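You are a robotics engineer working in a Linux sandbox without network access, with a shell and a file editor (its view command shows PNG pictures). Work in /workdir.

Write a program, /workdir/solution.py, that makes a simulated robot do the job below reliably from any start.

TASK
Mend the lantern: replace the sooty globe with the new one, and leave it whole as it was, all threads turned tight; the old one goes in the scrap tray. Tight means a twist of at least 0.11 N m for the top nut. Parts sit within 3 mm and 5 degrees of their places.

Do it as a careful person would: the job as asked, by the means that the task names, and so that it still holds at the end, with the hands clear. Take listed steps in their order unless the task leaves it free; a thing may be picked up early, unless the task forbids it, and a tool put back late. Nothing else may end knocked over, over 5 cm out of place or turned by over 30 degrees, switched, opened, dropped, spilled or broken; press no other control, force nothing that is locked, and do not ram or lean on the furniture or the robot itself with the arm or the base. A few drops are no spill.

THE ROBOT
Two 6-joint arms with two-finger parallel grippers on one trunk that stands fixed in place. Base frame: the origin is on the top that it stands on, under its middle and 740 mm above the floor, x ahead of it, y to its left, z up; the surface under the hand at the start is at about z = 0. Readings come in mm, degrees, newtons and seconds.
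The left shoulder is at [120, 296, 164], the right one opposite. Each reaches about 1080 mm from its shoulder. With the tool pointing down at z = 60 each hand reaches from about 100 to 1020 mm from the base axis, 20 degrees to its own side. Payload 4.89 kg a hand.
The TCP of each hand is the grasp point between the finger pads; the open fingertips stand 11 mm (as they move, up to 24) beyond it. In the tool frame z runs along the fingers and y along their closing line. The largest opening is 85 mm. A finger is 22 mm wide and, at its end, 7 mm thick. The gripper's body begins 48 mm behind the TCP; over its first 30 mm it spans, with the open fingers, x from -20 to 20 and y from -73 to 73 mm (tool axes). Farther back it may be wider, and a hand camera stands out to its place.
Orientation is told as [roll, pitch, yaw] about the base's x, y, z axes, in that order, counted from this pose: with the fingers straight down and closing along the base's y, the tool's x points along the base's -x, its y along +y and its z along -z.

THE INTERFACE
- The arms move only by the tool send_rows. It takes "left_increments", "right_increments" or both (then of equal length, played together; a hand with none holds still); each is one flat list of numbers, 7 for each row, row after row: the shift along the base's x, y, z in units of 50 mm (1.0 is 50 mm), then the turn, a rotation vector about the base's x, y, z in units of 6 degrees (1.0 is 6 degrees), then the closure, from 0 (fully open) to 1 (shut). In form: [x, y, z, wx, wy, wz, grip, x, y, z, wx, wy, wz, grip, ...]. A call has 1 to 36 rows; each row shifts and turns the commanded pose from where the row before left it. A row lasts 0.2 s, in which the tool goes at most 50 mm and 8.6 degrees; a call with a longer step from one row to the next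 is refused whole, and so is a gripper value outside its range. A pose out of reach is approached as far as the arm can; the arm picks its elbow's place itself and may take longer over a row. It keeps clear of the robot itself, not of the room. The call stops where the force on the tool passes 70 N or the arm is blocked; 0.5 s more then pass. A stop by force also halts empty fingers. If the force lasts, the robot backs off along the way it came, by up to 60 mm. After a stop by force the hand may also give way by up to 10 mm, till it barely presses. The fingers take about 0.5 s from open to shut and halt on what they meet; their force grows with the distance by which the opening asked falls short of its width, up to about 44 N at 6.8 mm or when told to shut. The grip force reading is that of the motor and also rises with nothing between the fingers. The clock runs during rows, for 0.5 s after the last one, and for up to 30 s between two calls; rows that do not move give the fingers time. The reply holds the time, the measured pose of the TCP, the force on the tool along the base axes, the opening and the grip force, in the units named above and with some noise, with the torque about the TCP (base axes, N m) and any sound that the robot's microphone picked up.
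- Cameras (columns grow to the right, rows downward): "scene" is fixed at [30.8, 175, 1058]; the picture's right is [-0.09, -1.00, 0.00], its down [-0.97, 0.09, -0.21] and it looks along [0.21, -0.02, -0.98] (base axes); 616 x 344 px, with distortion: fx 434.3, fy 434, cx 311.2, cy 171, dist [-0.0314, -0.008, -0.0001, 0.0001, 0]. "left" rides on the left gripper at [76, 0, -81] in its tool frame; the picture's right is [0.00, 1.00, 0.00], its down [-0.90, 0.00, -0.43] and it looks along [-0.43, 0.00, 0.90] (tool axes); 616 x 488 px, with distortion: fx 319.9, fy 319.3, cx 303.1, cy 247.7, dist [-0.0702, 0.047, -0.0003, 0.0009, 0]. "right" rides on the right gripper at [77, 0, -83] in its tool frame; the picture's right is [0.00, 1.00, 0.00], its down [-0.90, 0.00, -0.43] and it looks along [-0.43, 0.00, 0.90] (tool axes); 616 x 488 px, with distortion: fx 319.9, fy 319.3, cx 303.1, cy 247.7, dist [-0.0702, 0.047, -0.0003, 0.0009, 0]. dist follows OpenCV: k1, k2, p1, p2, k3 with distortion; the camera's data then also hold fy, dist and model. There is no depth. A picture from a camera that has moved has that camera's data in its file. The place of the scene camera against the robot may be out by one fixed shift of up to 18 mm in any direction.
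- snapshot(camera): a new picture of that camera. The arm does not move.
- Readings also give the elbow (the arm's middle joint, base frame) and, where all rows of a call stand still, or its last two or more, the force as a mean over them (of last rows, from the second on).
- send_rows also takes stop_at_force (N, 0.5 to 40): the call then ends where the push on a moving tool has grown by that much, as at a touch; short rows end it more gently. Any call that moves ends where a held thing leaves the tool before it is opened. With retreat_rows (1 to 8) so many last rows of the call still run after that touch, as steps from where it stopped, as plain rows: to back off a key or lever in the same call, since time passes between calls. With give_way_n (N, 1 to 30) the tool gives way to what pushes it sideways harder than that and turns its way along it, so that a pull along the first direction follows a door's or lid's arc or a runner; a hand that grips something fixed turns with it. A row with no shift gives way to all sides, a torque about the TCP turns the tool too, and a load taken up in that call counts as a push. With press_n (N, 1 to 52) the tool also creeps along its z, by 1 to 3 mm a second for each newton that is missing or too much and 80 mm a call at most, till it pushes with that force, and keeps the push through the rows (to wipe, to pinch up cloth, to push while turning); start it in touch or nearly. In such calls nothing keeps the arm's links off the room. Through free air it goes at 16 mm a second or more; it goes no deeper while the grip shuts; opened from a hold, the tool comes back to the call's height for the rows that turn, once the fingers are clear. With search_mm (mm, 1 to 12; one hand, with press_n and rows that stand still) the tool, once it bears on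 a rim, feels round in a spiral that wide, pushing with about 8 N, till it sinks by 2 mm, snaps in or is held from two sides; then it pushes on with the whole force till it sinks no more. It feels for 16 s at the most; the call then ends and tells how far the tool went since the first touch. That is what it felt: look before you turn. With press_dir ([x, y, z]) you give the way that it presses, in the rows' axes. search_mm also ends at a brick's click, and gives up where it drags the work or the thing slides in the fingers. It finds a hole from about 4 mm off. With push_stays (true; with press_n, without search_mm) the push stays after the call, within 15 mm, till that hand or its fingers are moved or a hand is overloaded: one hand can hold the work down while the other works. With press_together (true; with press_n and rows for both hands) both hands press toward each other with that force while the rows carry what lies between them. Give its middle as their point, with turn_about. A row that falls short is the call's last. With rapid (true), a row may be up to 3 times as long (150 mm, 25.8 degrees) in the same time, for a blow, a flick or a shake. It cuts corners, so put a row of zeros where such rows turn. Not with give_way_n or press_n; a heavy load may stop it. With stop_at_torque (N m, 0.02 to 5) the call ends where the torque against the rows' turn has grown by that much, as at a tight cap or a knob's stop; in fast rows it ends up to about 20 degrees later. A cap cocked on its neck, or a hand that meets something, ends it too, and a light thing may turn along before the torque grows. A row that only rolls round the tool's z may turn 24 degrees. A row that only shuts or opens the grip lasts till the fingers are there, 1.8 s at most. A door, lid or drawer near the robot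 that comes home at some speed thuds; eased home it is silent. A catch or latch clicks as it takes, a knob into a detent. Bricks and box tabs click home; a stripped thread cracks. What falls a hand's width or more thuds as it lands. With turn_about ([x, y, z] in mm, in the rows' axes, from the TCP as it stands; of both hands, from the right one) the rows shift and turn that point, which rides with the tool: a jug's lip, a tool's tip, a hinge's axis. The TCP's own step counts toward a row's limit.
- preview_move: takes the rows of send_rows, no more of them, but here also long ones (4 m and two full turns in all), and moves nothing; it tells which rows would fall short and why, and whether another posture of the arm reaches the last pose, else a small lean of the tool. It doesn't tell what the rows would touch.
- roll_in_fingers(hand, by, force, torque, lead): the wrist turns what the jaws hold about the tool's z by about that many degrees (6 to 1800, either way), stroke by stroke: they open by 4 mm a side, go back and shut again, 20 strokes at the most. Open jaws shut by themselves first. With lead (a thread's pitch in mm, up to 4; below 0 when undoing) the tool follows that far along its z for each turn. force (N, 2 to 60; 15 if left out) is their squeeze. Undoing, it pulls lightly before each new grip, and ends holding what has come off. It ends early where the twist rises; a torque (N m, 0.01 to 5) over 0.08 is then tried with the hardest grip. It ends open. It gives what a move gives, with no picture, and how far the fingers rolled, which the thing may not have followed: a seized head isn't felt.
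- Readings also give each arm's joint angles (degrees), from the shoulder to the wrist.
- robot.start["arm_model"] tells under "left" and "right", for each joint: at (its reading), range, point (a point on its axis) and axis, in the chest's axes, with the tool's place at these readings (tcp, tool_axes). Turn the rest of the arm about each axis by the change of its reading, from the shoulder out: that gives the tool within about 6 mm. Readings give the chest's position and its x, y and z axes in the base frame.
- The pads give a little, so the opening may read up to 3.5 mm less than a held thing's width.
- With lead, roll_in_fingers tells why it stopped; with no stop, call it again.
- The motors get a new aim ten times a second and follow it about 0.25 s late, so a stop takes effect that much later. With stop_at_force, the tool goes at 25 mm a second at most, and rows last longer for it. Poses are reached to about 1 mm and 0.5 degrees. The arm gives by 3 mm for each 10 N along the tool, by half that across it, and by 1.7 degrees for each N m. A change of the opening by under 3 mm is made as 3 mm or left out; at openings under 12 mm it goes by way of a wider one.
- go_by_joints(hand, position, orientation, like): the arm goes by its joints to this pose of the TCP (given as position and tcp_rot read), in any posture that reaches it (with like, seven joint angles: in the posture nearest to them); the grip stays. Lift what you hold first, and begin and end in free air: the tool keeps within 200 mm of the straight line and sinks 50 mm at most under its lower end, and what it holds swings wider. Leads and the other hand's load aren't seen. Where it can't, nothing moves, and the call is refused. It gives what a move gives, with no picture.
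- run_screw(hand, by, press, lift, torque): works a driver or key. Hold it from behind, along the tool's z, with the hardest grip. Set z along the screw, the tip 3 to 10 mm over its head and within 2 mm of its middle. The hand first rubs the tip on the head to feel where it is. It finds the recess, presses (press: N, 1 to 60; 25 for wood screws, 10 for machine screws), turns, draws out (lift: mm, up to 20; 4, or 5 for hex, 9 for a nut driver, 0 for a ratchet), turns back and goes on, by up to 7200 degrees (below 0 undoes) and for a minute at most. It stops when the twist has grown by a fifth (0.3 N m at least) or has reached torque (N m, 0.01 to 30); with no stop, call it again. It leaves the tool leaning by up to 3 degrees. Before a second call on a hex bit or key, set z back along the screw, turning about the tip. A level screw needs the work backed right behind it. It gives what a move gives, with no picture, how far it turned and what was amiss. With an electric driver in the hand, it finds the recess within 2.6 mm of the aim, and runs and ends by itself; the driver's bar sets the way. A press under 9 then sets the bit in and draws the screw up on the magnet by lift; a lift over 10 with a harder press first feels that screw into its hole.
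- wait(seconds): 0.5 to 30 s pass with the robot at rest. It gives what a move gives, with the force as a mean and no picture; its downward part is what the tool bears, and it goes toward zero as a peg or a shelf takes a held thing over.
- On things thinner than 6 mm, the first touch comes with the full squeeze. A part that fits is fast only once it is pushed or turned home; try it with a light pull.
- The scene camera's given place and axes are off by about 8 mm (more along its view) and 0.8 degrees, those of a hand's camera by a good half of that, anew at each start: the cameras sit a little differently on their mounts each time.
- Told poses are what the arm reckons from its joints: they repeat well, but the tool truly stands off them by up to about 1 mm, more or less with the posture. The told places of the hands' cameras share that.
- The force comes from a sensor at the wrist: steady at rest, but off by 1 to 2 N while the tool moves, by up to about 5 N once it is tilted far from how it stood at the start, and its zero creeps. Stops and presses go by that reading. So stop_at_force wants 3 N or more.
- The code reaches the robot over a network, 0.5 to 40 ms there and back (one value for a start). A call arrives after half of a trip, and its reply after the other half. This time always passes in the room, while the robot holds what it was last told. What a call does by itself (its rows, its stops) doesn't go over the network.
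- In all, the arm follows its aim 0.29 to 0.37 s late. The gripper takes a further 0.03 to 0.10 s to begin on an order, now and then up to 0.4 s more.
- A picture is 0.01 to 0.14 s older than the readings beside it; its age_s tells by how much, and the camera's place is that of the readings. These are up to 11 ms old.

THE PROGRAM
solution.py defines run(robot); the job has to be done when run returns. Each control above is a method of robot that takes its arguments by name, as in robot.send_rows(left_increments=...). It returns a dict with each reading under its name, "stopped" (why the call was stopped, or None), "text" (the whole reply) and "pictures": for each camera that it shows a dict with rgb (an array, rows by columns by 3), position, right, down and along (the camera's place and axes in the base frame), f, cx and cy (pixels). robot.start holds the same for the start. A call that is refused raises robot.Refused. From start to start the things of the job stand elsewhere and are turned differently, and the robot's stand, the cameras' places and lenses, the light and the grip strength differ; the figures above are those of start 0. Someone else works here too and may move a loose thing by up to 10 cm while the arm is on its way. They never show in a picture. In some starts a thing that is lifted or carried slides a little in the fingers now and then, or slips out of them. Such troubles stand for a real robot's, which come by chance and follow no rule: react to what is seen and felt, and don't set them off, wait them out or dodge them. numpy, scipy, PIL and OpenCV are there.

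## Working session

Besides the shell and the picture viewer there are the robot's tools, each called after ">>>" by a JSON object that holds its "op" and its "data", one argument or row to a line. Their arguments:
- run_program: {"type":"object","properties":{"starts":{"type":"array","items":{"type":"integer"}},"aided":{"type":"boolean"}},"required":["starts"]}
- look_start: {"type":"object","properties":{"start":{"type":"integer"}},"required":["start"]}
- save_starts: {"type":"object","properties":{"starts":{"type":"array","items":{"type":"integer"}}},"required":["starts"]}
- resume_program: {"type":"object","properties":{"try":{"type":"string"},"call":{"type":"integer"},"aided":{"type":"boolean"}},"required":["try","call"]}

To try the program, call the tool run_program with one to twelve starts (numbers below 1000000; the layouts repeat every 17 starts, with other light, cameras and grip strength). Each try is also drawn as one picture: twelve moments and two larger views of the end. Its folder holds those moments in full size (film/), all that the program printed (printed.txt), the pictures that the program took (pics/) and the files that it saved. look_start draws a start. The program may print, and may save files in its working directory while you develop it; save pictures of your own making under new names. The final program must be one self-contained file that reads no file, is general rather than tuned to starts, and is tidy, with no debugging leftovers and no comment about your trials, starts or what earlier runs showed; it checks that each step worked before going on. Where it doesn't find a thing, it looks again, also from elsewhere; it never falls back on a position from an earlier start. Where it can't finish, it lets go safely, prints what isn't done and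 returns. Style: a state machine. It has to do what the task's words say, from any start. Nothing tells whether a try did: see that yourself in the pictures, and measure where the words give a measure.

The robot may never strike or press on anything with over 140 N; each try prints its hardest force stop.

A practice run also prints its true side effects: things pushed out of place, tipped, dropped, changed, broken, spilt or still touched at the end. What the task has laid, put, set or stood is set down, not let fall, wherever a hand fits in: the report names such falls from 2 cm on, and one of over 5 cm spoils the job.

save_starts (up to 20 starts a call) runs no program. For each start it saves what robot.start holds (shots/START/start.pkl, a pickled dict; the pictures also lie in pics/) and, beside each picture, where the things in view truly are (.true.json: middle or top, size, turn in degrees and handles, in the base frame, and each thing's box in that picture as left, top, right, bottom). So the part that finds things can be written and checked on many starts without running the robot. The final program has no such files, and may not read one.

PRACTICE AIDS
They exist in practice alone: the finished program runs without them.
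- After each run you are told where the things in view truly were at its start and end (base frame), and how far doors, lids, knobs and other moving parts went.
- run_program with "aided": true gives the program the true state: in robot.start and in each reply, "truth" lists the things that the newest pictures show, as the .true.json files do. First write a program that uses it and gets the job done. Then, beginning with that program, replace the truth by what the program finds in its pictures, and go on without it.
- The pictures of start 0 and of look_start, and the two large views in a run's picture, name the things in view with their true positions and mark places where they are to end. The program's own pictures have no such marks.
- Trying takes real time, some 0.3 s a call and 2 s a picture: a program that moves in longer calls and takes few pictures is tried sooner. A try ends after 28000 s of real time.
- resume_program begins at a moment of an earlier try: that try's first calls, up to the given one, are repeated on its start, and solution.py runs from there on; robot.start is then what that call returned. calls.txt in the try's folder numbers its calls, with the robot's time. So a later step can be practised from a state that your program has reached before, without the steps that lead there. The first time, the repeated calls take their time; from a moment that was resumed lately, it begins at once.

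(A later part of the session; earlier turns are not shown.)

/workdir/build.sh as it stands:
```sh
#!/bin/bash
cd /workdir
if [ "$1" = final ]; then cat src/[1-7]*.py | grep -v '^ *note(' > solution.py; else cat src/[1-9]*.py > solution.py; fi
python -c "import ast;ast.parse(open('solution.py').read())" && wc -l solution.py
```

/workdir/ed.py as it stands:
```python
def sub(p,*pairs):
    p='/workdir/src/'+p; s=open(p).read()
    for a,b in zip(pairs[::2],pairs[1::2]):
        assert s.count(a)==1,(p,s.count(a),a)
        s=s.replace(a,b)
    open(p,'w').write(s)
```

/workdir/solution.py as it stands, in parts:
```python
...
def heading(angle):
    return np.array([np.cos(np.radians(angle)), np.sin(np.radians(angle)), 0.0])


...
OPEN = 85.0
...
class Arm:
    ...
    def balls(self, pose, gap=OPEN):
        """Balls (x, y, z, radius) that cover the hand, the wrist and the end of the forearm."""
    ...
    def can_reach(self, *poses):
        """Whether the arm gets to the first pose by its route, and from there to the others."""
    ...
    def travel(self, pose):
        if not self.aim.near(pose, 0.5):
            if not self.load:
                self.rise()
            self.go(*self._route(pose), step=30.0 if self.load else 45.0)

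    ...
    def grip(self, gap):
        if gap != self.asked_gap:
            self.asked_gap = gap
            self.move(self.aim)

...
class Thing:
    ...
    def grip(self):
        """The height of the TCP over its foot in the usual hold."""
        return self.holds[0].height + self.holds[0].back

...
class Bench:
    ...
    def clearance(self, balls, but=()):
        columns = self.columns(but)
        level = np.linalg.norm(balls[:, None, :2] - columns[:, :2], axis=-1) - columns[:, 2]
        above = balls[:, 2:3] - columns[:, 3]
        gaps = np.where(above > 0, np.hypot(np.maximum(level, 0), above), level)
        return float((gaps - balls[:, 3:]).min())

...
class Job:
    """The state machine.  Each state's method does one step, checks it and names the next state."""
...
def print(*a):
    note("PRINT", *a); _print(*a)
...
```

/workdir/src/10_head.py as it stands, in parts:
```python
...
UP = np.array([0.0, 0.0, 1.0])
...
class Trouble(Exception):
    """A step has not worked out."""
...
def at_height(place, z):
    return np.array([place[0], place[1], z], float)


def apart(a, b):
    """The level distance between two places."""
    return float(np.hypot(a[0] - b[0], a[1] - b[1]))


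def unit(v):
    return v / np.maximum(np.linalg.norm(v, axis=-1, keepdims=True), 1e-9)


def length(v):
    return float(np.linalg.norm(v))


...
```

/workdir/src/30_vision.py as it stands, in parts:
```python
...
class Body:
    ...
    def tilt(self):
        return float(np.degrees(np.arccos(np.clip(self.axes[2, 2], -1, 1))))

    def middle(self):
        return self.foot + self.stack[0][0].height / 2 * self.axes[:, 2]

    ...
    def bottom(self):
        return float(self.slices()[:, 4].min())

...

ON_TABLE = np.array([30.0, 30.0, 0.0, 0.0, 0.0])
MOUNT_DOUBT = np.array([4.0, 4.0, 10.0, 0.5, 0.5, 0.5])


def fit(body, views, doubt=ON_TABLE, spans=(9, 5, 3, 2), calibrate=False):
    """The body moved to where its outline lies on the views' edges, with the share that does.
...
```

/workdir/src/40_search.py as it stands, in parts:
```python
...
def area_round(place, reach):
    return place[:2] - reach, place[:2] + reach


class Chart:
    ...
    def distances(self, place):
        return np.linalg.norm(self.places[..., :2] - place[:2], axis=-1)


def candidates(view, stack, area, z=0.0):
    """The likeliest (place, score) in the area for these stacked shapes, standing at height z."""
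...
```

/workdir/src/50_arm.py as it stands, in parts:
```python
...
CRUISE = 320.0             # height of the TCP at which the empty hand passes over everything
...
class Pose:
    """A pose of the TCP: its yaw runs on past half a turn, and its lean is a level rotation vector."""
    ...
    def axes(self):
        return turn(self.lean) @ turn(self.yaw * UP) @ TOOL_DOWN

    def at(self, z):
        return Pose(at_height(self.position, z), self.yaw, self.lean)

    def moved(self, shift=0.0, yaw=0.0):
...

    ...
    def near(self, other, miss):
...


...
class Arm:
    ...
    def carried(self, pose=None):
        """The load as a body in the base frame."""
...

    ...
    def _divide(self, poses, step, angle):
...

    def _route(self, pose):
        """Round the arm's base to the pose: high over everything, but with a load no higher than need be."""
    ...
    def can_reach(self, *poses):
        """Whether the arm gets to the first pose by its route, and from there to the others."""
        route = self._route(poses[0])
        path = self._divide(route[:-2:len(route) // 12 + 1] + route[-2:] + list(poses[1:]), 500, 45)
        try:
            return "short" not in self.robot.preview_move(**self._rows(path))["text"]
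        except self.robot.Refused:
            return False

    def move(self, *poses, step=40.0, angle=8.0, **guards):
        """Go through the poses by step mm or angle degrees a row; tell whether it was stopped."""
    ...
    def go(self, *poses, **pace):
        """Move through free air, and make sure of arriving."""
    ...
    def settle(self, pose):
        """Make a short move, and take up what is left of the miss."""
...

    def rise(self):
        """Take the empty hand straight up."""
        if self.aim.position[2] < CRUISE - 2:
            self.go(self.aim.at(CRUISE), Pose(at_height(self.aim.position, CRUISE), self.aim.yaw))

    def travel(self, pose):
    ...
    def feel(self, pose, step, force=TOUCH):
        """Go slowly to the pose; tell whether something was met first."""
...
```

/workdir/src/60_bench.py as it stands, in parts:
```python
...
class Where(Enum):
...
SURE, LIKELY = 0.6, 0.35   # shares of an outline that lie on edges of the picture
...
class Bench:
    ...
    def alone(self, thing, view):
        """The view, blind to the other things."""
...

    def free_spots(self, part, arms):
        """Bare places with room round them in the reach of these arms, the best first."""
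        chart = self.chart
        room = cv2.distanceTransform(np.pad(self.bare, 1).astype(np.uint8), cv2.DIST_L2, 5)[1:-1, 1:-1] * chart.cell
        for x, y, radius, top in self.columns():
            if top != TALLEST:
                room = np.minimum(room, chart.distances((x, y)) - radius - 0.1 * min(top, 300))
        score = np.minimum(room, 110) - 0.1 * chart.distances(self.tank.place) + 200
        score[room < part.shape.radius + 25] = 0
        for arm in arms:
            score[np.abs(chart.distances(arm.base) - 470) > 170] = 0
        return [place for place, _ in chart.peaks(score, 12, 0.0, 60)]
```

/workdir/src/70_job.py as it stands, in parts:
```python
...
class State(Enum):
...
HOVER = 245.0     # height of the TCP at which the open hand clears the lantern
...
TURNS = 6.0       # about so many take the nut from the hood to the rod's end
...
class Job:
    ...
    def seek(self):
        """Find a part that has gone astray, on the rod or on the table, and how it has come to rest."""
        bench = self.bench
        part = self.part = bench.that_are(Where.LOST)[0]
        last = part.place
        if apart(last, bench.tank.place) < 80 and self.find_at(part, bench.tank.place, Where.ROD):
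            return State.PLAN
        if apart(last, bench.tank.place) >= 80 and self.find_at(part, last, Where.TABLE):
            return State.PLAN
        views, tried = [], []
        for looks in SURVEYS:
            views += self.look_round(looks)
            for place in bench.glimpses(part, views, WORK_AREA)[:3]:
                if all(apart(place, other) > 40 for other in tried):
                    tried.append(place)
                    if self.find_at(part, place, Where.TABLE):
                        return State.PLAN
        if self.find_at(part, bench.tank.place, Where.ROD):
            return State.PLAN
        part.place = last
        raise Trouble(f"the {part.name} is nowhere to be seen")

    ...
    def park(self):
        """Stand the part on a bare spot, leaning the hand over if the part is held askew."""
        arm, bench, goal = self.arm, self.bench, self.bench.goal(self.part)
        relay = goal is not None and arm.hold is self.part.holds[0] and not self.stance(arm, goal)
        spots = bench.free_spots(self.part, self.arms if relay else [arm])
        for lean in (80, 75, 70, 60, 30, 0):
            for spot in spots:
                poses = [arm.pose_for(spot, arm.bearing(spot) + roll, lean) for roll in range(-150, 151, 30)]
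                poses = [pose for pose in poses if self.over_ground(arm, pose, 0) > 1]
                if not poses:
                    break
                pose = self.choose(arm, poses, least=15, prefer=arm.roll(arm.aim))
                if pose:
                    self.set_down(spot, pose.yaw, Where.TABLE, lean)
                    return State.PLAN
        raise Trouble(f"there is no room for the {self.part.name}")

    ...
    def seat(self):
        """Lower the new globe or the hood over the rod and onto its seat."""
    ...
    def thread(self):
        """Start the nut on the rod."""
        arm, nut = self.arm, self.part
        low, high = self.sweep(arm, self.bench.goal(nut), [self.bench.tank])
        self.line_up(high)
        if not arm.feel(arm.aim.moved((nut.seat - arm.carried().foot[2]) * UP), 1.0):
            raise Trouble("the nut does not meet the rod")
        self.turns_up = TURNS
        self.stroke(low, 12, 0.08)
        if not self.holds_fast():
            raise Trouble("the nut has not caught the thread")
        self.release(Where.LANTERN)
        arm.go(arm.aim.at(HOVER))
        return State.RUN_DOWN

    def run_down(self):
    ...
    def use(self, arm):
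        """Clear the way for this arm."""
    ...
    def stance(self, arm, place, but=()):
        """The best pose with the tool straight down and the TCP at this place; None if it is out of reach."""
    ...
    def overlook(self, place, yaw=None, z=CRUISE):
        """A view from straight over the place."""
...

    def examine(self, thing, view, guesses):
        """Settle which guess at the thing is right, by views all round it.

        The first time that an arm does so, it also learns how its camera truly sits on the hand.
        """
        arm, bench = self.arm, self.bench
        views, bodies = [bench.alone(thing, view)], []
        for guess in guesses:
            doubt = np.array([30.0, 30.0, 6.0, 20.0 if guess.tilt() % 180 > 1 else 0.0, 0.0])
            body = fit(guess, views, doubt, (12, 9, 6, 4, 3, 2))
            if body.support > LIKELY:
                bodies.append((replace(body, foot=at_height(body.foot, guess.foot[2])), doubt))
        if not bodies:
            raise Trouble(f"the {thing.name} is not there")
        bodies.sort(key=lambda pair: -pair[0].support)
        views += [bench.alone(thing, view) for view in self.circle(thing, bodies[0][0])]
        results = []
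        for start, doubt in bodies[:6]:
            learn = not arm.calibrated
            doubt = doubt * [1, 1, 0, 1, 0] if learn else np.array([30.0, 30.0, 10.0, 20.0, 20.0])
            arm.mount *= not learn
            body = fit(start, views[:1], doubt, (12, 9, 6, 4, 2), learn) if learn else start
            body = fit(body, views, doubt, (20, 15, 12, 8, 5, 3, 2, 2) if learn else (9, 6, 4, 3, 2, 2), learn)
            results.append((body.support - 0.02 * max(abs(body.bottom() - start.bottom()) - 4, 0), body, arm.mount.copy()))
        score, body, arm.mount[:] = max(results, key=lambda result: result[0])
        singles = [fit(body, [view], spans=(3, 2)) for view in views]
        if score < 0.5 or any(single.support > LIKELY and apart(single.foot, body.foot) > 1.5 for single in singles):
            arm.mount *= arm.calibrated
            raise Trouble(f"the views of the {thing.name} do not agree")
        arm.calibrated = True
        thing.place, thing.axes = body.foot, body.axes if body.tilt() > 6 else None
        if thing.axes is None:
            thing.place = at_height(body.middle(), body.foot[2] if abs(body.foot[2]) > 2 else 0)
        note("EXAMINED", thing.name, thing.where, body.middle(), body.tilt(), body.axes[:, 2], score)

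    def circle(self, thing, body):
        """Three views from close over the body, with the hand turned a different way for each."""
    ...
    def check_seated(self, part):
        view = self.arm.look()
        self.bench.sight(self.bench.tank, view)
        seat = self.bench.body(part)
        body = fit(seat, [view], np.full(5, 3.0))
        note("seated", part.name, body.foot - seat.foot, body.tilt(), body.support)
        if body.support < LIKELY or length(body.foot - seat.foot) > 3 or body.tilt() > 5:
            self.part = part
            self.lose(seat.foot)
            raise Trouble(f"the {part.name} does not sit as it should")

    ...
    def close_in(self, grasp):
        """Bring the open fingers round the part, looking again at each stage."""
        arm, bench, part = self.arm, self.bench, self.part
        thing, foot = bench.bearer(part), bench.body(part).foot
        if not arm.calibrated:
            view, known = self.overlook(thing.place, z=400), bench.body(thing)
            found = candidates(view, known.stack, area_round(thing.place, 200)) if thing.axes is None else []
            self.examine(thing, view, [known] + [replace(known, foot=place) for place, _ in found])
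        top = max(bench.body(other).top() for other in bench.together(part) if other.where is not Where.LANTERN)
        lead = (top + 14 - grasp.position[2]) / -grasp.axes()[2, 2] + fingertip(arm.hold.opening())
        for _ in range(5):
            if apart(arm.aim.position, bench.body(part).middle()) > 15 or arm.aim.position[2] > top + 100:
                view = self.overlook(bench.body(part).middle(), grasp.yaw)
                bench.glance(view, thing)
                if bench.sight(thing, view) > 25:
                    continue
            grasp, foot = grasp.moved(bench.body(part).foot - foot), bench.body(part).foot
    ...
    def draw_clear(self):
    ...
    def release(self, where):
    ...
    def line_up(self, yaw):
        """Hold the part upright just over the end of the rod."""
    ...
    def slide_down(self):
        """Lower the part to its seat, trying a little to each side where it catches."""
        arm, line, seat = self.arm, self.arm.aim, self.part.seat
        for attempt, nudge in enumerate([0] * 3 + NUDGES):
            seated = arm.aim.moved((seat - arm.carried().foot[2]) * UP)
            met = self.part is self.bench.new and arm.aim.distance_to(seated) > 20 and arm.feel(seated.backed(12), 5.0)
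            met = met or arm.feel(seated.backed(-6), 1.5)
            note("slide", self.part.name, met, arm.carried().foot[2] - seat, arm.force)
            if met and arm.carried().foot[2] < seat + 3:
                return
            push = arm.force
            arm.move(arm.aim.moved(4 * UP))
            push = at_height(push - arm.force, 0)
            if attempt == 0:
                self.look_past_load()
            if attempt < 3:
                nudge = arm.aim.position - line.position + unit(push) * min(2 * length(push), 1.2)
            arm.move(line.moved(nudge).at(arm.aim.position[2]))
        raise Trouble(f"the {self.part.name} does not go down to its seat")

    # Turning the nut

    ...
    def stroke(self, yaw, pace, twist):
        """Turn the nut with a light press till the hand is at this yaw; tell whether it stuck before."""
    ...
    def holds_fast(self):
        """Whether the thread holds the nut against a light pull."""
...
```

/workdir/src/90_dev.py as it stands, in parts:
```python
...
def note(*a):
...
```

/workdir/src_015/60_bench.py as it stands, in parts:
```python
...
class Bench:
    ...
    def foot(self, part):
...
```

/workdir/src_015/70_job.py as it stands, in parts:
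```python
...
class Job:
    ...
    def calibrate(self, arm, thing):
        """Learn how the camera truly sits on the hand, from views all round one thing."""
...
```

```bash
cd /workdir && python lg.py 017_start9 186 232 170 | grep -v PREVIEW | grep -v "/tr \|/go \|choose" | head -40; grep -h "\* seated" runs/017_start*/log.txt
```

```text
187 seek..circle SNAP 
 * examine v4 1 29 [229.06 112.29 83.97] d [ -0.42 0.82 -29.13] lean [1. 0.23] sup 0.59
 * examine v4 1 29 [229.07 112.3 83.95] d [-0.49 0.91 0.85] lean [1.01 0.23] sup 0.58
 * examine v4 1 29 [229.09 112.22 83.95] d [-0.44 0.82 -7.15] lean [0.95 0.2 ] sup 0.58
 * examine v4 1 29 [229.22 111.57 83.9 ] d [ 4.28 21.19 -17.28] lean [0.4 0.1] sup 0.57
 * examine v4 1 29 [228.89 111.77 83.91] d [ 3.41 21.39 -9.26] lean [0.56 0.38] sup 0.57
 * examine v4 1 29 [230.53 110.55 83.81] d [-20.07 -11.58 -9.37] lean [-0.48 -0.96] sup 0.56
 * examine v1 1 29 [229.46 112.45 83.95] d [0.4 0.15 0. ] lean [1.01 0.23] sup 0.79
 * examine v1 1 29 [228.99 112.31 83.95] d [-0.07 0.01 0. ] lean [1.01 0.23] sup 0.51
 * examine v1 1 29 [228.99 112.4 83.95] d [-0.08 0.1 0. ] lean [1.01 0.23] sup 0.66
 * examine v1 1 29 [229.2 112.22 83.95] d [ 0.14 -0.08 0. ] lean [1.01 0.23] sup 0.57
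 * EXAMINED new globe Where.ROD [229.2 111.68 118.94] 1.03 [ 0. -0.02 1. ] 0.58
191 take..close_in SNAP 
 * follow v1 1 29 [229.22 111.44 83.95] d [ 0.02 -0.24 0. ] sup 0.54
193 332.3 take/close_in/feel l x18 {saf: 3.5} [230.1,110.7,153.9] [0.1,0.2,-45.0] F[-0.1,-0.4,0.8] T0.04 g85.2/0.2
194 take..close_in SNAP 
 * follow v1 1 29 [229.4 111.28 83.95] d [ 0.17 -0.16 0. ] sup 0.53
195 333.4 take/close_in/settle l x2 [229.2,111.7,151.6] [0.0,-0.2,-45.0] F[0.6,-0.8,0.1] T0.01 g85.2/0.1
196 335.4 take/clasp/grip l x2 [229.2,111.7,151.8] [0.0,-0.2,-45.0] F[0.7,-0.7,0.6] T0.0 g57.6/21.1
197 take../draw_clear/feel l x30 {saf: 4.5} [228.9,111.8,264.4] [0.0,-0.2,-45.0] F[-0.1,-0.3,-0.8] T-0.01 g57.6/21.4
198 take..past_load SNAP new[230,111,232]y67t0
 * look_past_load v1 1 29 [229.61 110.73 196.58] d [ 0.51 -0.65 0.03] lean [-0.39 -0.37] sup 0.72
202 seat..past_load SNAP new[231,113,239]y74t0
 * look_past_load v1 1 29 [230.95 113.27 204.7 ] d [0.15 0.34 0.03] lean [-0.04 -0.25] sup 0.78
 * follow v1 1 58 [229.34 111.5 0. ] d [-1.52 -1.37 0. ] sup 0.89
203 345.0 seat/line_up/settle l x2 [228.6,112.5,266.1] [0.1,0.1,-38.4] F[0.1,-0.4,-0.7] T0.02 g57.6/21.7
204 346.1 seat/line_up/settle l x2 [228.2,110.9,267.8] [0.2,0.1,-38.4] F[0.3,-0.4,-1.3] T0.02 g57.6/21.2
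205 347.1 seat/line_up/settle l x2 [229.2,111.5,267.5] [0.2,0.1,-38.4] F[-0.2,-0.4,-0.4] T0.01 g57.6/21.7
206 seat..past_load SNAP new[230,111,235]y74t0
 * look_past_load v1 1 29 [229.92 111.19 199.87] d [-0.13 -0.08 0.16] lean [-0.01 -0.24] sup 0.78
 * follow v1 1 58 [229.27 111.41 0. ] d [-0.07 -0.09 0. ] sup 0.87
207 348.4 seat/line_up/settle l x2 [229.2,111.5,267.5] [0.2,0.1,-38.4] F[-0.1,-0.7,-0.4] T0.02 g57.6/21.4
208 353.4 seat/slide_down/feel l x22 {saf: 3.5} [229.3,111.4,165.0] [0.2,0.1,-38.4] F[0.2,-0.4,0.1] T0.02 g57.6/20.6
209 356.1 seat/slide_down/feel l x13 {saf: 3.5} [229.5,111.5,151.8] [0.1,0.1,-38.4] F[0.1,-0.8,0.6] T0.01 g57.6/21.2 STOP 11 force on
 * slide new globe True 0.17 [ 0.1 -0.8 0.6]
210 seat../let_go/grip l x2 [229.1,112.0,151.9] [0.1,0.1,-38.4] F[0.3,-0.8,0.0] T0.03 g85.2/0.0
212 seat..ck_seated SNAP new[231,111,119]y74t0
 * follow v1 2 58 [229.26 111.49 0. ] d [-0.01 0.08 0. ] sup 0.85
 * check_seated v1 1 29 [227.87 111.51 85.1 ] d [-1.38 0.02 1.1 ] lean [-0.12 1.05] sup 0.58
 * seated new globe [-1.38 0.02 1.1 ] 1.06 0.58
      * seated new globe [-0.49 -0.36 -0.7 ] 0.80 0.72
      * seated hood [-0.04  0.07  0.08] 0.03 0.71
      * seated hood [-0.15  0.39  0.01] 0.23 0.58
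      * seated top nut [-0.41  0.08  1.41] 1.03 0.71
      * seated new globe [-4.5   2.35  2.42] 3.68 0.63
      * seated new globe [-1.23  1.75  1.02] 1.28 0.57
      * seated hood [-0.18 -0.03 -0.03] 0.10 0.68
      * seated hood [-0.37  0.41 -0.17] 0.12 0.57
      * seated top nut [-0.05 -0.06  0.46] 0.76 0.63
      * seated new globe [-2.94  0.98  2.16] 2.03 0.56
      * seated new globe [-1.38  0.02  1.1 ] 1.06 0.58
      * seated hood [-0.01 -0.08  0.01] 0.15 0.68
      * seated hood [-0.19  0.27 -0.01] 0.13 0.57
      * seated top nut [-0.17 -0.14  0.83] 1.06 0.73
```

```bash
cd /workdir && grep -n -B14 -A1 "PRINT take\|PRINT thread" runs/017_start6/log.txt | cut -c1-220
```

```text
331-250 take/choose_grasp/grasp_pose/choose/can_reach PREVIEW left hand would fall short: row 4 (row 4: the arm would meet the other arm; short by 72.0 mm and 0.0 degrees; no clear posture reaches the last pose from here
332-251 take/choose_grasp/grasp_pose/choose/can_reach PREVIEW left hand would fall short: row 3 (row 3: the arm would meet the other arm; short by 160.0 mm and 0.0 degrees; no clear posture reaches the last pose from her
333-252 take/choose_grasp/grasp_pose/choose/can_reach PREVIEW left hand would fall short: row 3 (row 3: the arm would meet the other arm; short by 124.0 mm and 0.0 degrees; another posture of the arm reaches the last pos
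334-253 take/choose_grasp/grasp_pose/choose/can_reach PREVIEW left hand would fall short: row 4 (row 4: the arm would meet the other arm; short by 191.0 mm and 0.0 degrees; no clear posture reaches the last pose from her
335-      * choose -90.00 [ 0. -0.  0.] room 28.23
336-      * choose -55.90 [0. 0. 0.] room 40.00
337-257 408.0 take/close_in/overlook/travel/rise/go/move l x4  [175.9, 11.2, 320.0] [0.0, -0.1, 3.8] F[-1.0, 0.5, 0.1] T-0.01 g85.1/0.0 
338-258 411.7 take/close_in/overlook/travel/go/move l x15  [219.3, -252.1, 319.6] [-0.1, -0.2, -89.9] F[-1.6, 0.4, 0.6] T0.03 g85.1/0.0 
339-259 take/close_in/overlook/look SNAP left tank[177.0, 12.0, 97.0]y-162t0 new[177.0, 12.0, 119.0]y-52t0 hood[177.0, 12.0, 165.0]y-100t0 nut[220.0, -195.0, 10.0]y-138t0 soo[305.0, 259.0, 39.0]y-124t0
340-      * fit follow v1 1 12 [ 219.01 -195.55    0.  ] d [0.51 0.45 0.  ] lean [0. 0.] sup 0.95
341-260 414.6 take/close_in/travel/go/move l x11  [219.6, -196.1, 44.6] [-0.1, -0.2, -89.9] F[-1.3, 0.3, 1.3] T0.01 g85.1/0.1 
342-261 take/close_in/look SNAP left tank[177.0, 12.0, 97.0]y-162t0 new[177.0, 12.0, 119.0]y-52t0 hood[177.0, 12.0, 165.0]y-100t0 nut[211.0, -265.0, 10.0]y-140t0 soo[305.0, 259.0, 39.0]y-124t0
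343-      * fit follow v1 1 12 [ 219.01 -195.55    0.  ] d [0. 0. 0.] lean [0. 0.] sup 0.00
344-      * fit follow v1 1 12 [ 210.65 -254.86    0.  ] d [ 1.63 -5.31  0.  ] lean [0. 0.] sup 0.25
345:      * PRINT take: the top nut is not as it was
346-262 417.2 recover/rise/go/move l x9  [219.2, -195.8, 319.8] [-0.1, -0.2, -89.9] F[-1.3, 0.1, 0.2] T0.01 g85.1/0.0 
--
542-      * fit follow v1 3 58 [166.3  12.    0. ] d [5.27 0.87 0.  ] lean [0. 0.] sup 0.10
543-      * fit follow v1 3 58 [212.98  -1.92   0.  ] d [-0.05 -1.04  0.  ] lean [0. 0.] sup 0.08
544-      * fit follow v1 3 58 [249.02  57.12   0.  ] d [0. 0. 0.] lean [0. 0.] sup 0.00
545-      * fit follow v1 3 58 [177.    11.84   0.  ] d [-6.02 -3.28  0.  ] lean [0. 0.] sup 0.56
546-      * fit follow v1 3 58 [208.72   6.08   0.  ] d [ 1.7  -1.04  0.  ] lean [0. 0.] sup 0.08
547-      * fit follow v1 3 58 [194.45  39.9    0.  ] d [-0.57  2.78  0.  ] lean [0. 0.] sup 0.09
548-420 541.0 thread/line_up/settle/move r x2  [177.2, 11.9, 227.7] [-0.5, 0.2, -152.3] F[0.2, 0.2, -0.3] T0.04 g24.3/17.5 
549-421 thread/line_up/look_past_load/look SNAP right tank[177.0, 12.0, 97.0]y-162t0 new[177.0, 12.0, 119.0]y-52t0 hood[177.0, 12.0, 165.0]y-100t0 nut[175.0, 11.0, 211.0]y-169t0 soo[305.0, 259.0, 39.0]y-124t0 tray[304.0,
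550-      * fit look_past_load v1 1 12 [176.93  11.81 199.93] d [-0.06 -0.05 -0.61] lean [ 0.25 -0.05] sup 0.38
551-      * fit follow v1 3 58 [176.99  11.76   0.  ] d [-0.01 -0.08  0.  ] lean [0. 0.] sup 0.61
552-422 542.2 thread/line_up/settle/move r x2  [177.2, 11.9, 227.6] [-0.5, 0.2, -152.3] F[0.2, 0.1, -0.2] T0.04 g24.3/18.1 
553-423 545.0 thread/feel/move r x17 {'stop_at_force': 3.5} [178.0, 12.3, 219.9] [-0.5, 0.2, -152.3] F[0.5, 0.4, 0.9] T0.03 g24.3/18.1 stopped in row 11 (right hand): the force on the tool changed by as much as was asked
554-424 551.0 thread/stroke/move r x27 {'press_n': 4, 'stop_at_torque': 0.08} [177.5, 12.2, 219.5] [-0.3, 0.8, -92.7] F[-0.4, 4.1, 2.2] T0.03 g24.3/18.0 
555-425 554.5 thread/holds_fast/feel/move r x14 {'stop_at_force': 3.0} [178.0, 11.9, 224.5] [-0.3, 0.3, -92.2] F[-0.2, 0.6, -0.5] T0.01 g24.3/17.9 
556:      * PRINT thread: the nut has not caught the thread
557-426 555.6 recover/draw_clear/feel/move r x2 {'stop_at_force': 4.5} [177.8, 12.0, 226.4] [-0.3, 0.3, -92.2] F[-0.1, 0.4, -1.0] T0.02 g24.3/18.0 
```

```bash
cd /workdir && python lg.py 017_start6 276 421 190 | grep -v PREVIEW | grep -v "/tr \|choose" | grep -v "sup 0.[0-2]" | cut -c1-190 | head -90
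```

```text
277 survey..ook_round SNAP 
283 seek..overlook SNAP 
 * examine v1 1 12 [ 209.49 -266.76 -1.76] d [ 4.48 -3.21 -1.76] sup 1.00
 * examine v1 1 12 [ 199.73 -265.31 14.99] d [ 4.71 -1.76 2.59] lean [ 3.1 89.95] sup 0.46
 * examine v1 1 12 [ 201.39 -270.76 14.94] d [ 5.03 -2.21 2.54] lean [-47.29 76.57] sup 0.58
 * examine v1 1 12 [ 205.03 -273.88 13.52] d [ 5.01 -1.67 1.12] lean [-77.47 45.82] sup 0.57
 * examine v1 1 12 [ 210.1 -275.48 13.57] d [ 5.09 -1.93 1.17] lean [-89.78 -6.33] sup 0.57
 * examine v1 1 12 [ 213.63 -273.99 14.18] d [ 3.62 -1.78 1.78] lean [-79.79 -41.64] sup 0.59
 * examine v1 1 12 [ 216.54 -271.41 14.23] d [ 2.86 -2.86 1.83] lean [-54.69 -71.48] sup 0.73
 * examine v1 1 12 [ 219.01 -265.72 14.69] d [ 4. -2.17 2.29] lean [ 0.18 -90. ] sup 0.47
 * examine v1 1 12 [ 216.64 -260.26 13.97] d [ 2.96 -1.71 1.57] lean [ 57.52 -69.22] sup 0.47
 * examine v1 1 12 [ 213.55 -257.12 13.67] d [ 3.53 -2.23 1.27] lean [ 81.48 -38.23] sup 0.49
 * examine v1 1 12 [ 208.44 -257.08 14.47] d [ 3.43 -3.53 2.07] lean [89.36 10.69] sup 0.55
 * examine v1 1 12 [ 204.53 -257.87 14.48] d [ 4.52 -2.99 2.08] lean [77.37 45.98] sup 0.48
 * examine v1 1 12 [ 201.88 -260.08 14.47] d [ 5.52 -1.53 2.07] lean [55.07 71.18] sup 0.49
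 * examine v1 1 12 [ 209.5 -267.49 17.51] d [ 4.49 -3.94 -2.49] lean [-0. 0.] sup 0.67
318 seek../circle/go l x2 [210.5,-267.5,319.9] [-0.2,-0.1,-66.5] F[-1.6,1.0,0.3] T0.02 g85.1/0.0
319 seek..circle SNAP 
320 seek../circle/go l x7 [210.4,-267.6,319.9] [0.1,0.0,53.5] F[-0.4,0.1,0.4] T0.0 g85.1/0.0
321 seek..circle SNAP 
322 seek../circle/go l x12 [210.3,-267.6,320.1] [-0.2,0.0,173.4] F[-1.1,0.5,0.7] T0.0 g85.1/0.0
323 seek..circle SNAP 
 * examine v4 1 12 [ 211.29 -267.32 -2.18] d [ 1.8 -0.57 -2.18] lean [-3.73 -5.18] sup 0.76
 * examine v4 1 12 [ 215.92 -271.13 9.5 ] d [-0.62 0.28 -2.9 ] lean [-39.54 -46.68] sup 0.64
 * examine v4 1 12 [ 210.36 -264.23 18.13] d [ 0.86 3.26 -1.87] lean [164.62 -8.11] sup 0.45
 * examine v4 1 12 [ 212.94 -273.81 7.64] d [-0.69 0.18 -4.76] lean [-58.39 -23.86] sup 0.58
 * examine v4 1 12 [ 204.59 -271.83 4.18] d [ 3.2 -1.07 -8.22] lean [-37.69 40.17] sup 0.68
 * examine v4 1 12 [ 205.76 -272.82 4.39] d [ 0.74 1.06 -8.01] lean [-45.1 32.3] sup 0.68
 * examine v1 1 12 [ 210.67 -267.73 -2.18] d [-0.62 -0.41 0. ] lean [-3.73 -5.18] sup 1.00
 * examine v1 1 12 [ 210.99 -267.52 -2.18] d [-0.3 -0.2 0. ] lean [-3.73 -5.18] sup 1.00
 * examine v1 1 12 [ 211.76 -267.21 -2.18] d [0.47 0.11 0. ] lean [-3.73 -5.18] sup 0.97
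 * EXAMINED top nut Where.TABLE [ 210.39 -266.67 7.76] 6.38 [-0.09 0.06 0.99] 0.76
357 take..overlook SNAP 
 * examine v1 1 12 [ 210.27 -267.22 -5.69] d [-1.02 0.1 -3.51] lean [-7.33 -5.17] sup 1.00
374 take../circle/go r x2 [208.7,-265.2,108.3] [0.2,0.4,-83.1] F[0.4,0.2,0.2] T0.04 g85.1/0.0
375 take..circle SNAP 
376 take../circle/go r x4 [209.7,-264.8,108.5] [0.1,0.3,-23.3] F[-0.2,0.1,-0.2] T0.02 g85.1/0.1
377 take..circle SNAP 
378 take../circle/go r x7 [209.6,-264.9,108.2] [0.0,0.4,-143.2] F[-0.2,0.1,0.3] T0.01 g85.1/0.1
379 take..circle SNAP 
 * examine v1 1 12 [ 207.93 -268.27 -2.18] d [-2.34 -1.05 0. ] lean [-10.54 -5.15] sup 1.00 mount [ 0.02 0.53 -6.36 0.02 0.01 0.01]
 * examine v4 1 12 [ 213. -264.34 -2.18] d [5.07 3.93 0. ] lean [-0.14 -5.18] sup 0.95 mount [ 2.47 0.65 4. -0.1 -0.1 -0.2 ]
 * examine v1 1 12 [ 212.92 -264.05 -2.18] d [-0.08 0.29 0. ] lean [-0.14 -5.18] sup 1.00
 * examine v1 1 12 [ 213.04 -264.23 -2.18] d [0.04 0.11 0. ] lean [-0.14 -5.18] sup 0.94
 * examine v1 1 12 [ 213.06 -264.4 -2.18] d [ 0.06 -0.06 0. ] lean [-0.14 -5.18] sup 0.95
 * examine v1 1 12 [ 212.92 -264.39 -2.18] d [-0.08 -0.05 0. ] lean [-0.14 -5.18] sup 0.94
 * EXAMINED top nut Where.TABLE [ 212.1 -264.31 7.78] 5.18 [-0.09 0. 1. ] 0.95
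380 take../rise/go r x8 [209.5,-265.0,320.7] [0.0,0.4,-143.1] F[0.5,0.2,-0.4] T0.01 g85.1/0.0
382 take..close_in SNAP 
 * follow v1 1 12 [ 210.75 -263.84 -2.18] d [-1.35 0.47 0. ] sup 0.56
 * follow v1 1 12 [ 210.76 -263.83 -2.18] d [ 2.66 -3.52 0. ] sup 0.57
383 490.2 take/close_in/go r x2 [221.5,-267.7,51.4] [-0.6,18.8,-30.6] F[0.1,-0.1,0.1] T0.04 g57.3/0.1
384 491.2 take/close_in/go r x2 [221.5,-269.9,50.4] [-0.9,18.7,-30.4] F[0.3,-0.1,0.1] T0.04 g57.3/0.0
385 493.5 take/close_in/feel r x8 {saf: 3.5} [215.4,-266.4,27.5] [-0.9,18.7,-30.4] F[0.6,-0.4,0.2] T0.06 g57.3/0.1
386 494.6 take/close_in/settle r x2 [215.4,-266.4,27.5] [-0.9,18.7,-30.4] F[0.7,-0.8,-0.1] T0.03 g57.3/0.0
387 496.7 take/clasp/grip r x2 [215.4,-266.4,27.5] [-0.9,18.7,-30.4] F[0.3,-0.5,0.0] T0.04 g24.8/18.4
388 take../draw_clear/feel r x5 {saf: 4.5} [215.0,-266.4,39.3] [-0.9,18.7,-30.4] F[0.8,-0.4,-0.4] T0.04 g24.8/18.5
389 take..past_load SNAP nut[211,-264,22]y-139t0
 * look_past_load v1 1 12 [ 210.54 -263.69 7.93] d [ 0.18 0.14 -1.69] lean [0.39 0.58] sup 0.57
392 park..past_load SNAP nut[289,-122,40]y163t1
 * look_past_load v1 1 12 [ 290.3 -121.47 22.14] d [ 0.83 -0.41 -4.05] lean [0.49 0.33] sup 0.49
393 503.8 park/set_down/go r x3 [289.2,-124.9,46.8] [-1.0,17.7,-88.7] F[0.6,-0.1,-0.4] T0.05 g24.8/18.2
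394 507.6 park/set_down/feel r x22 {saf: 3.5} [289.5,-124.6,27.9] [-1.0,17.7,-88.7] F[0.6,-0.3,0.3] T0.08 g24.8/17.8 STOP 16 force on
395 park../let_go/grip r x2 [289.5,-124.6,27.9] [-1.0,17.7,-88.7] F[0.3,-0.5,-0.1] T0.06 g57.3/0.0
396 510.1 park/set_down/go r x3 [290.4,-141.2,80.2] [-1.0,17.7,-88.7] F[0.6,0.0,-0.8] T0.04 g57.3/0.0
397 park..set_down SNAP nut[289,-121,10]y163t0
 * follow v1 1 12 [ 289.01 -119.19 0. ] d [-1.23 1.19 0. ] sup 0.59
 * follow v1 1 12 [ 289.02 -119.2 0. ] d [ 2.77 -0.81 0. ] sup 0.59
398 take../rise/go r x10 [290.5,-141.5,320.5] [-0.2,0.2,-88.3] F[0.2,0.3,0.2] T0.01 g57.3/0.0
404 take../overlook/grip r x2 [234.1,-120.2,321.3] [0.0,-0.1,-179.9] F[0.3,0.1,0.4] T0.03 g85.1/0.0
405 take..overlook SNAP 
 * follow v1 1 12 [ 289.1 -120. 0. ] d [ 0.09 -0.81 0. ] sup 0.78
407 take..close_in SNAP 
 * follow v1 1 12 [ 291.07 -120.68 0. ] d [ 1.97 -0.68 0. ] sup 0.70
408 528.1 take/close_in/go r x2 [291.0,-121.9,46.2] [-0.3,0.1,-179.9] F[0.1,0.7,0.3] T0.03 g85.1/0.1
409 530.0 take/close_in/feel r x6 {saf: 3.5} [291.4,-121.7,28.4] [-0.3,0.1,-179.9] F[0.2,0.0,0.2] T0.04 g85.1/0.1
410 take..close_in SNAP 
 * follow v1 1 12 [ 291.31 -120.85 0. ] d [ 0.25 -0.17 0. ] sup 0.57
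 * follow v1 1 12 [ 291.31 -120.85 0. ] d [ 0.25 -0.17 0. ] sup 0.57
411 531.2 take/close_in/settle r x2 [291.4,-121.7,28.5] [-0.3,0.1,-179.9] F[0.1,0.3,0.3] T0.03 g85.1/0.0
412 532.3 take/close_in/settle r x2 [291.5,-120.8,26.5] [-0.3,0.1,-179.9] F[0.1,0.3,0.1] T0.03 g85.1/0.0
413 533.8 take/clasp/grip r x2 [291.4,-120.8,26.9] [-0.3,0.1,-179.9] F[0.3,0.3,0.0] T0.02 g24.3/18.3
414 take../draw_clear/feel r x5 {saf: 4.5} [291.1,-120.8,38.9] [-0.3,0.1,-179.9] F[0.0,0.2,-0.9] T0.01 g24.3/17.9
415 take..past_load SNAP nut[288,-121,23]y163t0
 * look_past_load v1 1 12 [ 290.92 -120.83 11.79] d [-0.09 0.02 -0.21] lean [ 0. -0.03] sup 0.51
419 thread..past_load SNAP nut[173,10,217]y-169t0
 * look_past_load v1 1 12 [174.89 10.96 205.74] d [-0.06 -0.04 -0.05] lean [ 0.24 -0.03] sup 0.43
 * follow v1 3 58 [177. 11.84 0. ] d [1.98 0.72 0. ] sup 0.56
 * follow v1 3 58 [177.01 11.85 0. ] d [-8.01 -3.28 0. ] sup 0.55
 * follow v1 3 58 [177. 11.84 0. ] d [-6.02 -3.28 0. ] sup 0.56
```

```bash
cd /workdir && cat ed.py && python - <<'EOF'
from ed import sub
sub('50_arm.py',
'''        """Whether the arm gets to the first pose by its route, and from there to the others."""
        route = self._route(poses[0])
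        path = self._divide(route[:-2:len(route) // 12 + 1] + route[-2:] + list(poses[1:]), 500, 45)
''',
'''        """Whether the arm gets to the first pose by its route, on to the others and up again."""
        route, way_out = self._route(poses[0]), poses[-1].at(max(poses[-1].position[2], CRUISE))
        path = self._divide([*route[:-2:len(route) // 12 + 1], *route[-2:], *poses[1:], way_out], 500, 45)
''',
'''        """Take the empty hand straight up."""
        if self.aim.position[2] < CRUISE - 2:
            self.go(self.aim.at(CRUISE), Pose(at_height(self.aim.position, CRUISE), self.aim.yaw))
''',
'''        """Take the empty hand straight up, or toward its base if the other arm is in the way."""
        if self.aim.position[2] < CRUISE - 2:
            top = Pose(at_height(self.aim.position, CRUISE), self.aim.yaw)
            self.move(self.aim.at(CRUISE), top)
            if not self.pose.near(top, 15.0):
                self.go(top.moved(80 * unit(self.base - top.at(0).position)))
''')
sub('70_job.py',
'''        spots = bench.free_spots(self.part, self.arms if relay else [arm])
''',
'''        spots = bench.free_spots(self.part, self.arms if relay else [arm], self.arms)
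''',
'''        self.line_up(high)
        if not arm.feel(arm.aim.moved((nut.seat - arm.carried().foot[2]) * UP), 1.0):
            raise Trouble("the nut does not meet the rod")
        self.turns_up = TURNS
        self.stroke(low, 12, 0.08)
        if not self.holds_fast():
            raise Trouble("the nut has not caught the thread")
        self.release(Where.LANTERN)
        arm.go(arm.aim.at(HOVER))
        return State.RUN_DOWN
''',
'''        for nudge in (0.0, 1.5, -1.5):   # the fingers centre the nut only along their closing line
            self.line_up(high)
            arm.settle(arm.aim.moved(nudge * arm.aim.axes()[:, 0]))
            self.turns_up = TURNS
            if arm.feel(arm.aim.moved((nut.seat - arm.carried().foot[2]) * UP), 1.0):
                self.stroke(low, 12, 0.08)
                if self.holds_fast():
                    self.release(Where.LANTERN)
                    arm.go(arm.aim.at(HOVER))
                    return State.RUN_DOWN
            self.draw_clear()
        raise Trouble("the nut does not catch the thread")
''',
'''        bench = self.bench
        arm = next((arm for arm in self.arms if self.stance(self.use(arm), at_height(place, CRUISE))), None)
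        if arm is None:
            return False
        view = self.overlook(place)
''',
'''        bench = self.bench
        if not any(self.stance(self.use(arm), at_height(place, z)) for z in (100, CRUISE) for arm in self.arms):
            return False
        self.calibrate(bench.tank)
        view = self.overlook(place)
''',
'''    def examine(self, thing, view, guesses):
        """Settle which guess at the thing is right, by views all round it.

        The first time that an arm does so, it also learns how its camera truly sits on the hand.
        """
        arm, bench = self.arm, self.bench
        views, bodies = [bench.alone(thing, view)], []
        for guess in guesses:
            doubt = np.array([30.0, 30.0, 6.0, 20.0 if guess.tilt() % 180 > 1 else 0.0, 0.0])
            body = fit(guess, views, doubt, (12, 9, 6, 4, 3, 2))
            if body.support > LIKELY:
                bodies.append((replace(body, foot=at_height(body.foot, guess.foot[2])), doubt))
        if not bodies:
            raise Trouble(f"the {thing.name} is not there")
        bodies.sort(key=lambda pair: -pair[0].support)
        views += [bench.alone(thing, view) for view in self.circle(thing, bodies[0][0])]
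        results = []
        for start, doubt in bodies[:6]:
            learn = not arm.calibrated
            doubt = doubt * [1, 1, 0, 1, 0] if learn else np.array([30.0, 30.0, 10.0, 20.0, 20.0])
            arm.mount *= not learn
            body = fit(start, views[:1], doubt, (12, 9, 6, 4, 2), learn) if learn else start
            body = fit(body, views, doubt, (20, 15, 12, 8, 5, 3, 2, 2) if learn else (9, 6, 4, 3, 2, 2), learn)
            results.append((body.support - 0.02 * max(abs(body.bottom() - start.bottom()) - 4, 0), body, arm.mount.copy()))
        score, body, arm.mount[:] = max(results, key=lambda result: result[0])
        singles = [fit(body, [view], spans=(3, 2)) for view in views]
        if score < 0.5 or any(single.support > LIKELY and apart(single.foot, body.foot) > 1.5 for single in singles):
            arm.mount *= arm.calibrated
            raise Trouble(f"the views of the {thing.name} do not agree")
        arm.calibrated = True
        thing.place, thing.axes = body.foot, body.axes if body.tilt() > 6 else None
        if thing.axes is None:
            thing.place = at_height(body.middle(), body.foot[2] if abs(body.foot[2]) > 2 else 0)
''',
'''    def calibrate(self, *things):
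        """Have the arm learn how its camera sits, if it has not yet, by the first thing in its reach."""
        arm = self.arm
        for thing in things:
            if not arm.calibrated and self.stance(arm, at_height(thing.place, HOVER)):
                view, known = self.overlook(thing.place, z=400), self.bench.body(thing)
                found = candidates(view, known.stack, area_round(thing.place, 200)) if thing.axes is None else []
                self.examine(thing, view, [known] + [replace(known, foot=place) for place, _ in found])

    def examine(self, thing, view, guesses):
        """Settle which guess at the thing is right, by views all round it.

        The first time that an arm does so, it also learns how its camera truly sits on the hand.
        """
        arm, bench = self.arm, self.bench
        views, starts = [bench.alone(thing, view)], []
        for guess in guesses:
            resting = np.array([30.0, 30.0, 0.0, 20.0 if guess.tilt() % 180 > 1 else 0.0, 0.0])
            body = fit(guess, views, resting + [0, 0, 6, 0, 0], (12, 9, 6, 4, 3, 2))
            if body.support > LIKELY:
                starts.append((replace(body, foot=at_height(body.foot, guess.foot[2])), resting))
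        if not starts:
            raise Trouble(f"the {thing.name} is not there")
        starts.sort(key=lambda start: -start[0].support)
        views += [bench.alone(thing, view) for view in self.circle(thing, starts[0][0])]
        results = []
        for start, resting in starts[:6]:
            if arm.calibrated:
                body = fit(start, views, resting, (12, 9, 6, 4, 3, 2, 2))
                propped = fit(start, views, ANY_WAY, (9, 6, 4, 3, 2, 2))
                propped.support -= 0.0 if thing.where is Where.ROD else 0.08
                body = max(body, propped, key=lambda body: body.support)
            else:
                arm.mount[:] = 0
                body = fit(start, views[:1], resting, (12, 9, 6, 4, 2), True)
                body = fit(body, views, resting, (20, 15, 12, 8, 5, 3, 2, 2), True)
            results.append((body, arm.mount.copy()))
        body, arm.mount[:] = max(results, key=lambda result: result[0].support)
        singles = [fit(body, [view], spans=(3, 2)) for view in views]
        if body.support < 0.45 or any(s.support > LIKELY and apart(s.foot, body.foot) > 1.5 for s in singles):
            arm.mount *= arm.calibrated
            raise Trouble(f"the views of the {thing.name} do not agree")
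        arm.calibrated = True
        thing.place, thing.axes = body.foot, body.axes if body.tilt() > 4 else None
        if thing.axes is None:
            thing.place = at_height(body.middle(), body.foot[2])
''',
'''body.axes[:, 2], score)''', '''body.axes[:, 2], body.support, arm.mount)''',
'''        note("seated", part.name, body.foot - seat.foot, body.tilt(), body.support)
        if body.support < LIKELY or length(body.foot - seat.foot) > 3 or body.tilt() > 5:
''',
'''        top = body.foot + part.shape.height * body.axes[:, 2]
        note("seated", part.name, top - seat.foot - part.shape.height * UP, body.tilt(), body.support)
        if body.support < LIKELY or apart(top, seat.foot) > 3 or abs(top[2] - seat.top()) > 4 or body.tilt() > 5:
''',
'''        if not arm.calibrated:
            view, known = self.overlook(thing.place, z=400), bench.body(thing)
            found = candidates(view, known.stack, area_round(thing.place, 200)) if thing.axes is None else []
            self.examine(thing, view, [known] + [replace(known, foot=place) for place, _ in found])
''',
'''        self.calibrate(bench.tank, thing)
''',
'''            arm.move(line.moved(nudge).at(arm.aim.position[2]))
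        raise''',
'''            arm.move(line.moved(nudge).at(arm.aim.position[2]))
        if self.part is self.bench.hood:   # the globe under it may be at fault
            self.bench.new.where, self.bench.new.place = Where.LOST, self.bench.tank.place
        raise''')
sub('30_vision.py',
'''ON_TABLE = np.array([30.0, 30.0, 0.0, 0.0, 0.0])
''',
'''ON_TABLE = np.array([30.0, 30.0, 0.0, 0.0, 0.0])
ANY_WAY = np.array([30.0, 30.0, 10.0, 20.0, 20.0])
''')
sub('60_bench.py',
'''    def free_spots(self, part, arms):
        """Bare places with room round them in the reach of these arms, the best first."""''',
'''    def free_spots(self, part, users, arms):
        """Bare places with room round them, in the users' reach and crowded by no arm; the best first."""''',
'''        for arm in arms:
            score[np.abs(chart.distances(arm.base) - 470) > 170] = 0
''',
'''        for arm in arms:
            reach = chart.distances(arm.base)
            score[(reach < 330) | (reach > (640 if arm in users else np.inf))] = 0
''')
EOF
./build.sh
```

```text
def sub(p,*pairs):
    p='/workdir/src/'+p; s=open(p).read()
    for a,b in zip(pairs[::2],pairs[1::2]):
        assert s.count(a)==1,(p,s.count(a),a)
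        s=s.replace(a,b)
    open(p,'w').write(s)
1755 solution.py
```

```bash
cd /workdir && cat > exp_drop.py <<'EOF'

# ---- experiment: injected falls ----
MOST_TROUBLES, MOST_STEPS = 30, 400
_plan = Job.plan
DROPS = {"top nut": 2, "hood": 2, "sooty globe": 1, "new globe": 2}
def plan(self):
    if not hasattr(self, "rng"):
        self.rng = np.random.default_rng(int(abs(sum(self.robot.start["left_position"])) * 10) + SEED); self.left = dict(DROPS)
    arm, part, rng = self.arm, self.part, self.rng
    if self.troubles > getattr(self, "mark", 0) + 6: return State.GIVE_UP
    if arm.load and arm.hold is part.holds[0] and not self.unsure:
        if self.left[part.name] == 0 and not any(self.left.values()): return State.GIVE_UP
        if self.left[part.name] > 0:
            self.left[part.name] -= 1; self.mark = self.troubles
            kind = rng.choice(KINDS)
            if kind == "lantern":
                spot, z, lean = self.bench.tank.place + rng.uniform(8, 45) * heading(rng.uniform(0, 360)), 208, 0
            else:
                spots = self.bench.free_spots(part, [arm], self.arms)
                spot = spots[rng.integers(min(4, len(spots)))]
                z, lean = {"high": (rng.uniform(100, 200), rng.uniform(0, 40)), "side": (90, 75)}[kind]
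            pose = self.stance(arm, at_height(spot, z + part.grip()))
            if pose:
                way = heading(pose.yaw + 90)
                pose = Pose(pose.position, pose.yaw, -lean * way)
                if not arm.can_reach(pose) or self.bench.clearance(arm.balls(pose)) < 5: pose = Pose(pose.position, pose.yaw)
                arm.travel(pose)
                print("DROP", part.name, kind, pose.position.round(), round(length(pose.lean)))
                arm.asked_gap = OPEN
                arm.move(arm.aim)
    return _plan(self)
Job.plan = plan
EOF
cat > buildx.sh <<'EOF'
#!/bin/bash
cd /workdir; ./build.sh; cat exp_drop.py >> solution.py; echo "$1" >> solution.py; python -c "import ast;ast.parse(open('solution.py').read())"
EOF
chmod +x buildx.sh; ./buildx.sh 'SEED, KINDS = 0, ["lantern", "high", "side"]'
```

```text
1755 solution.py
```

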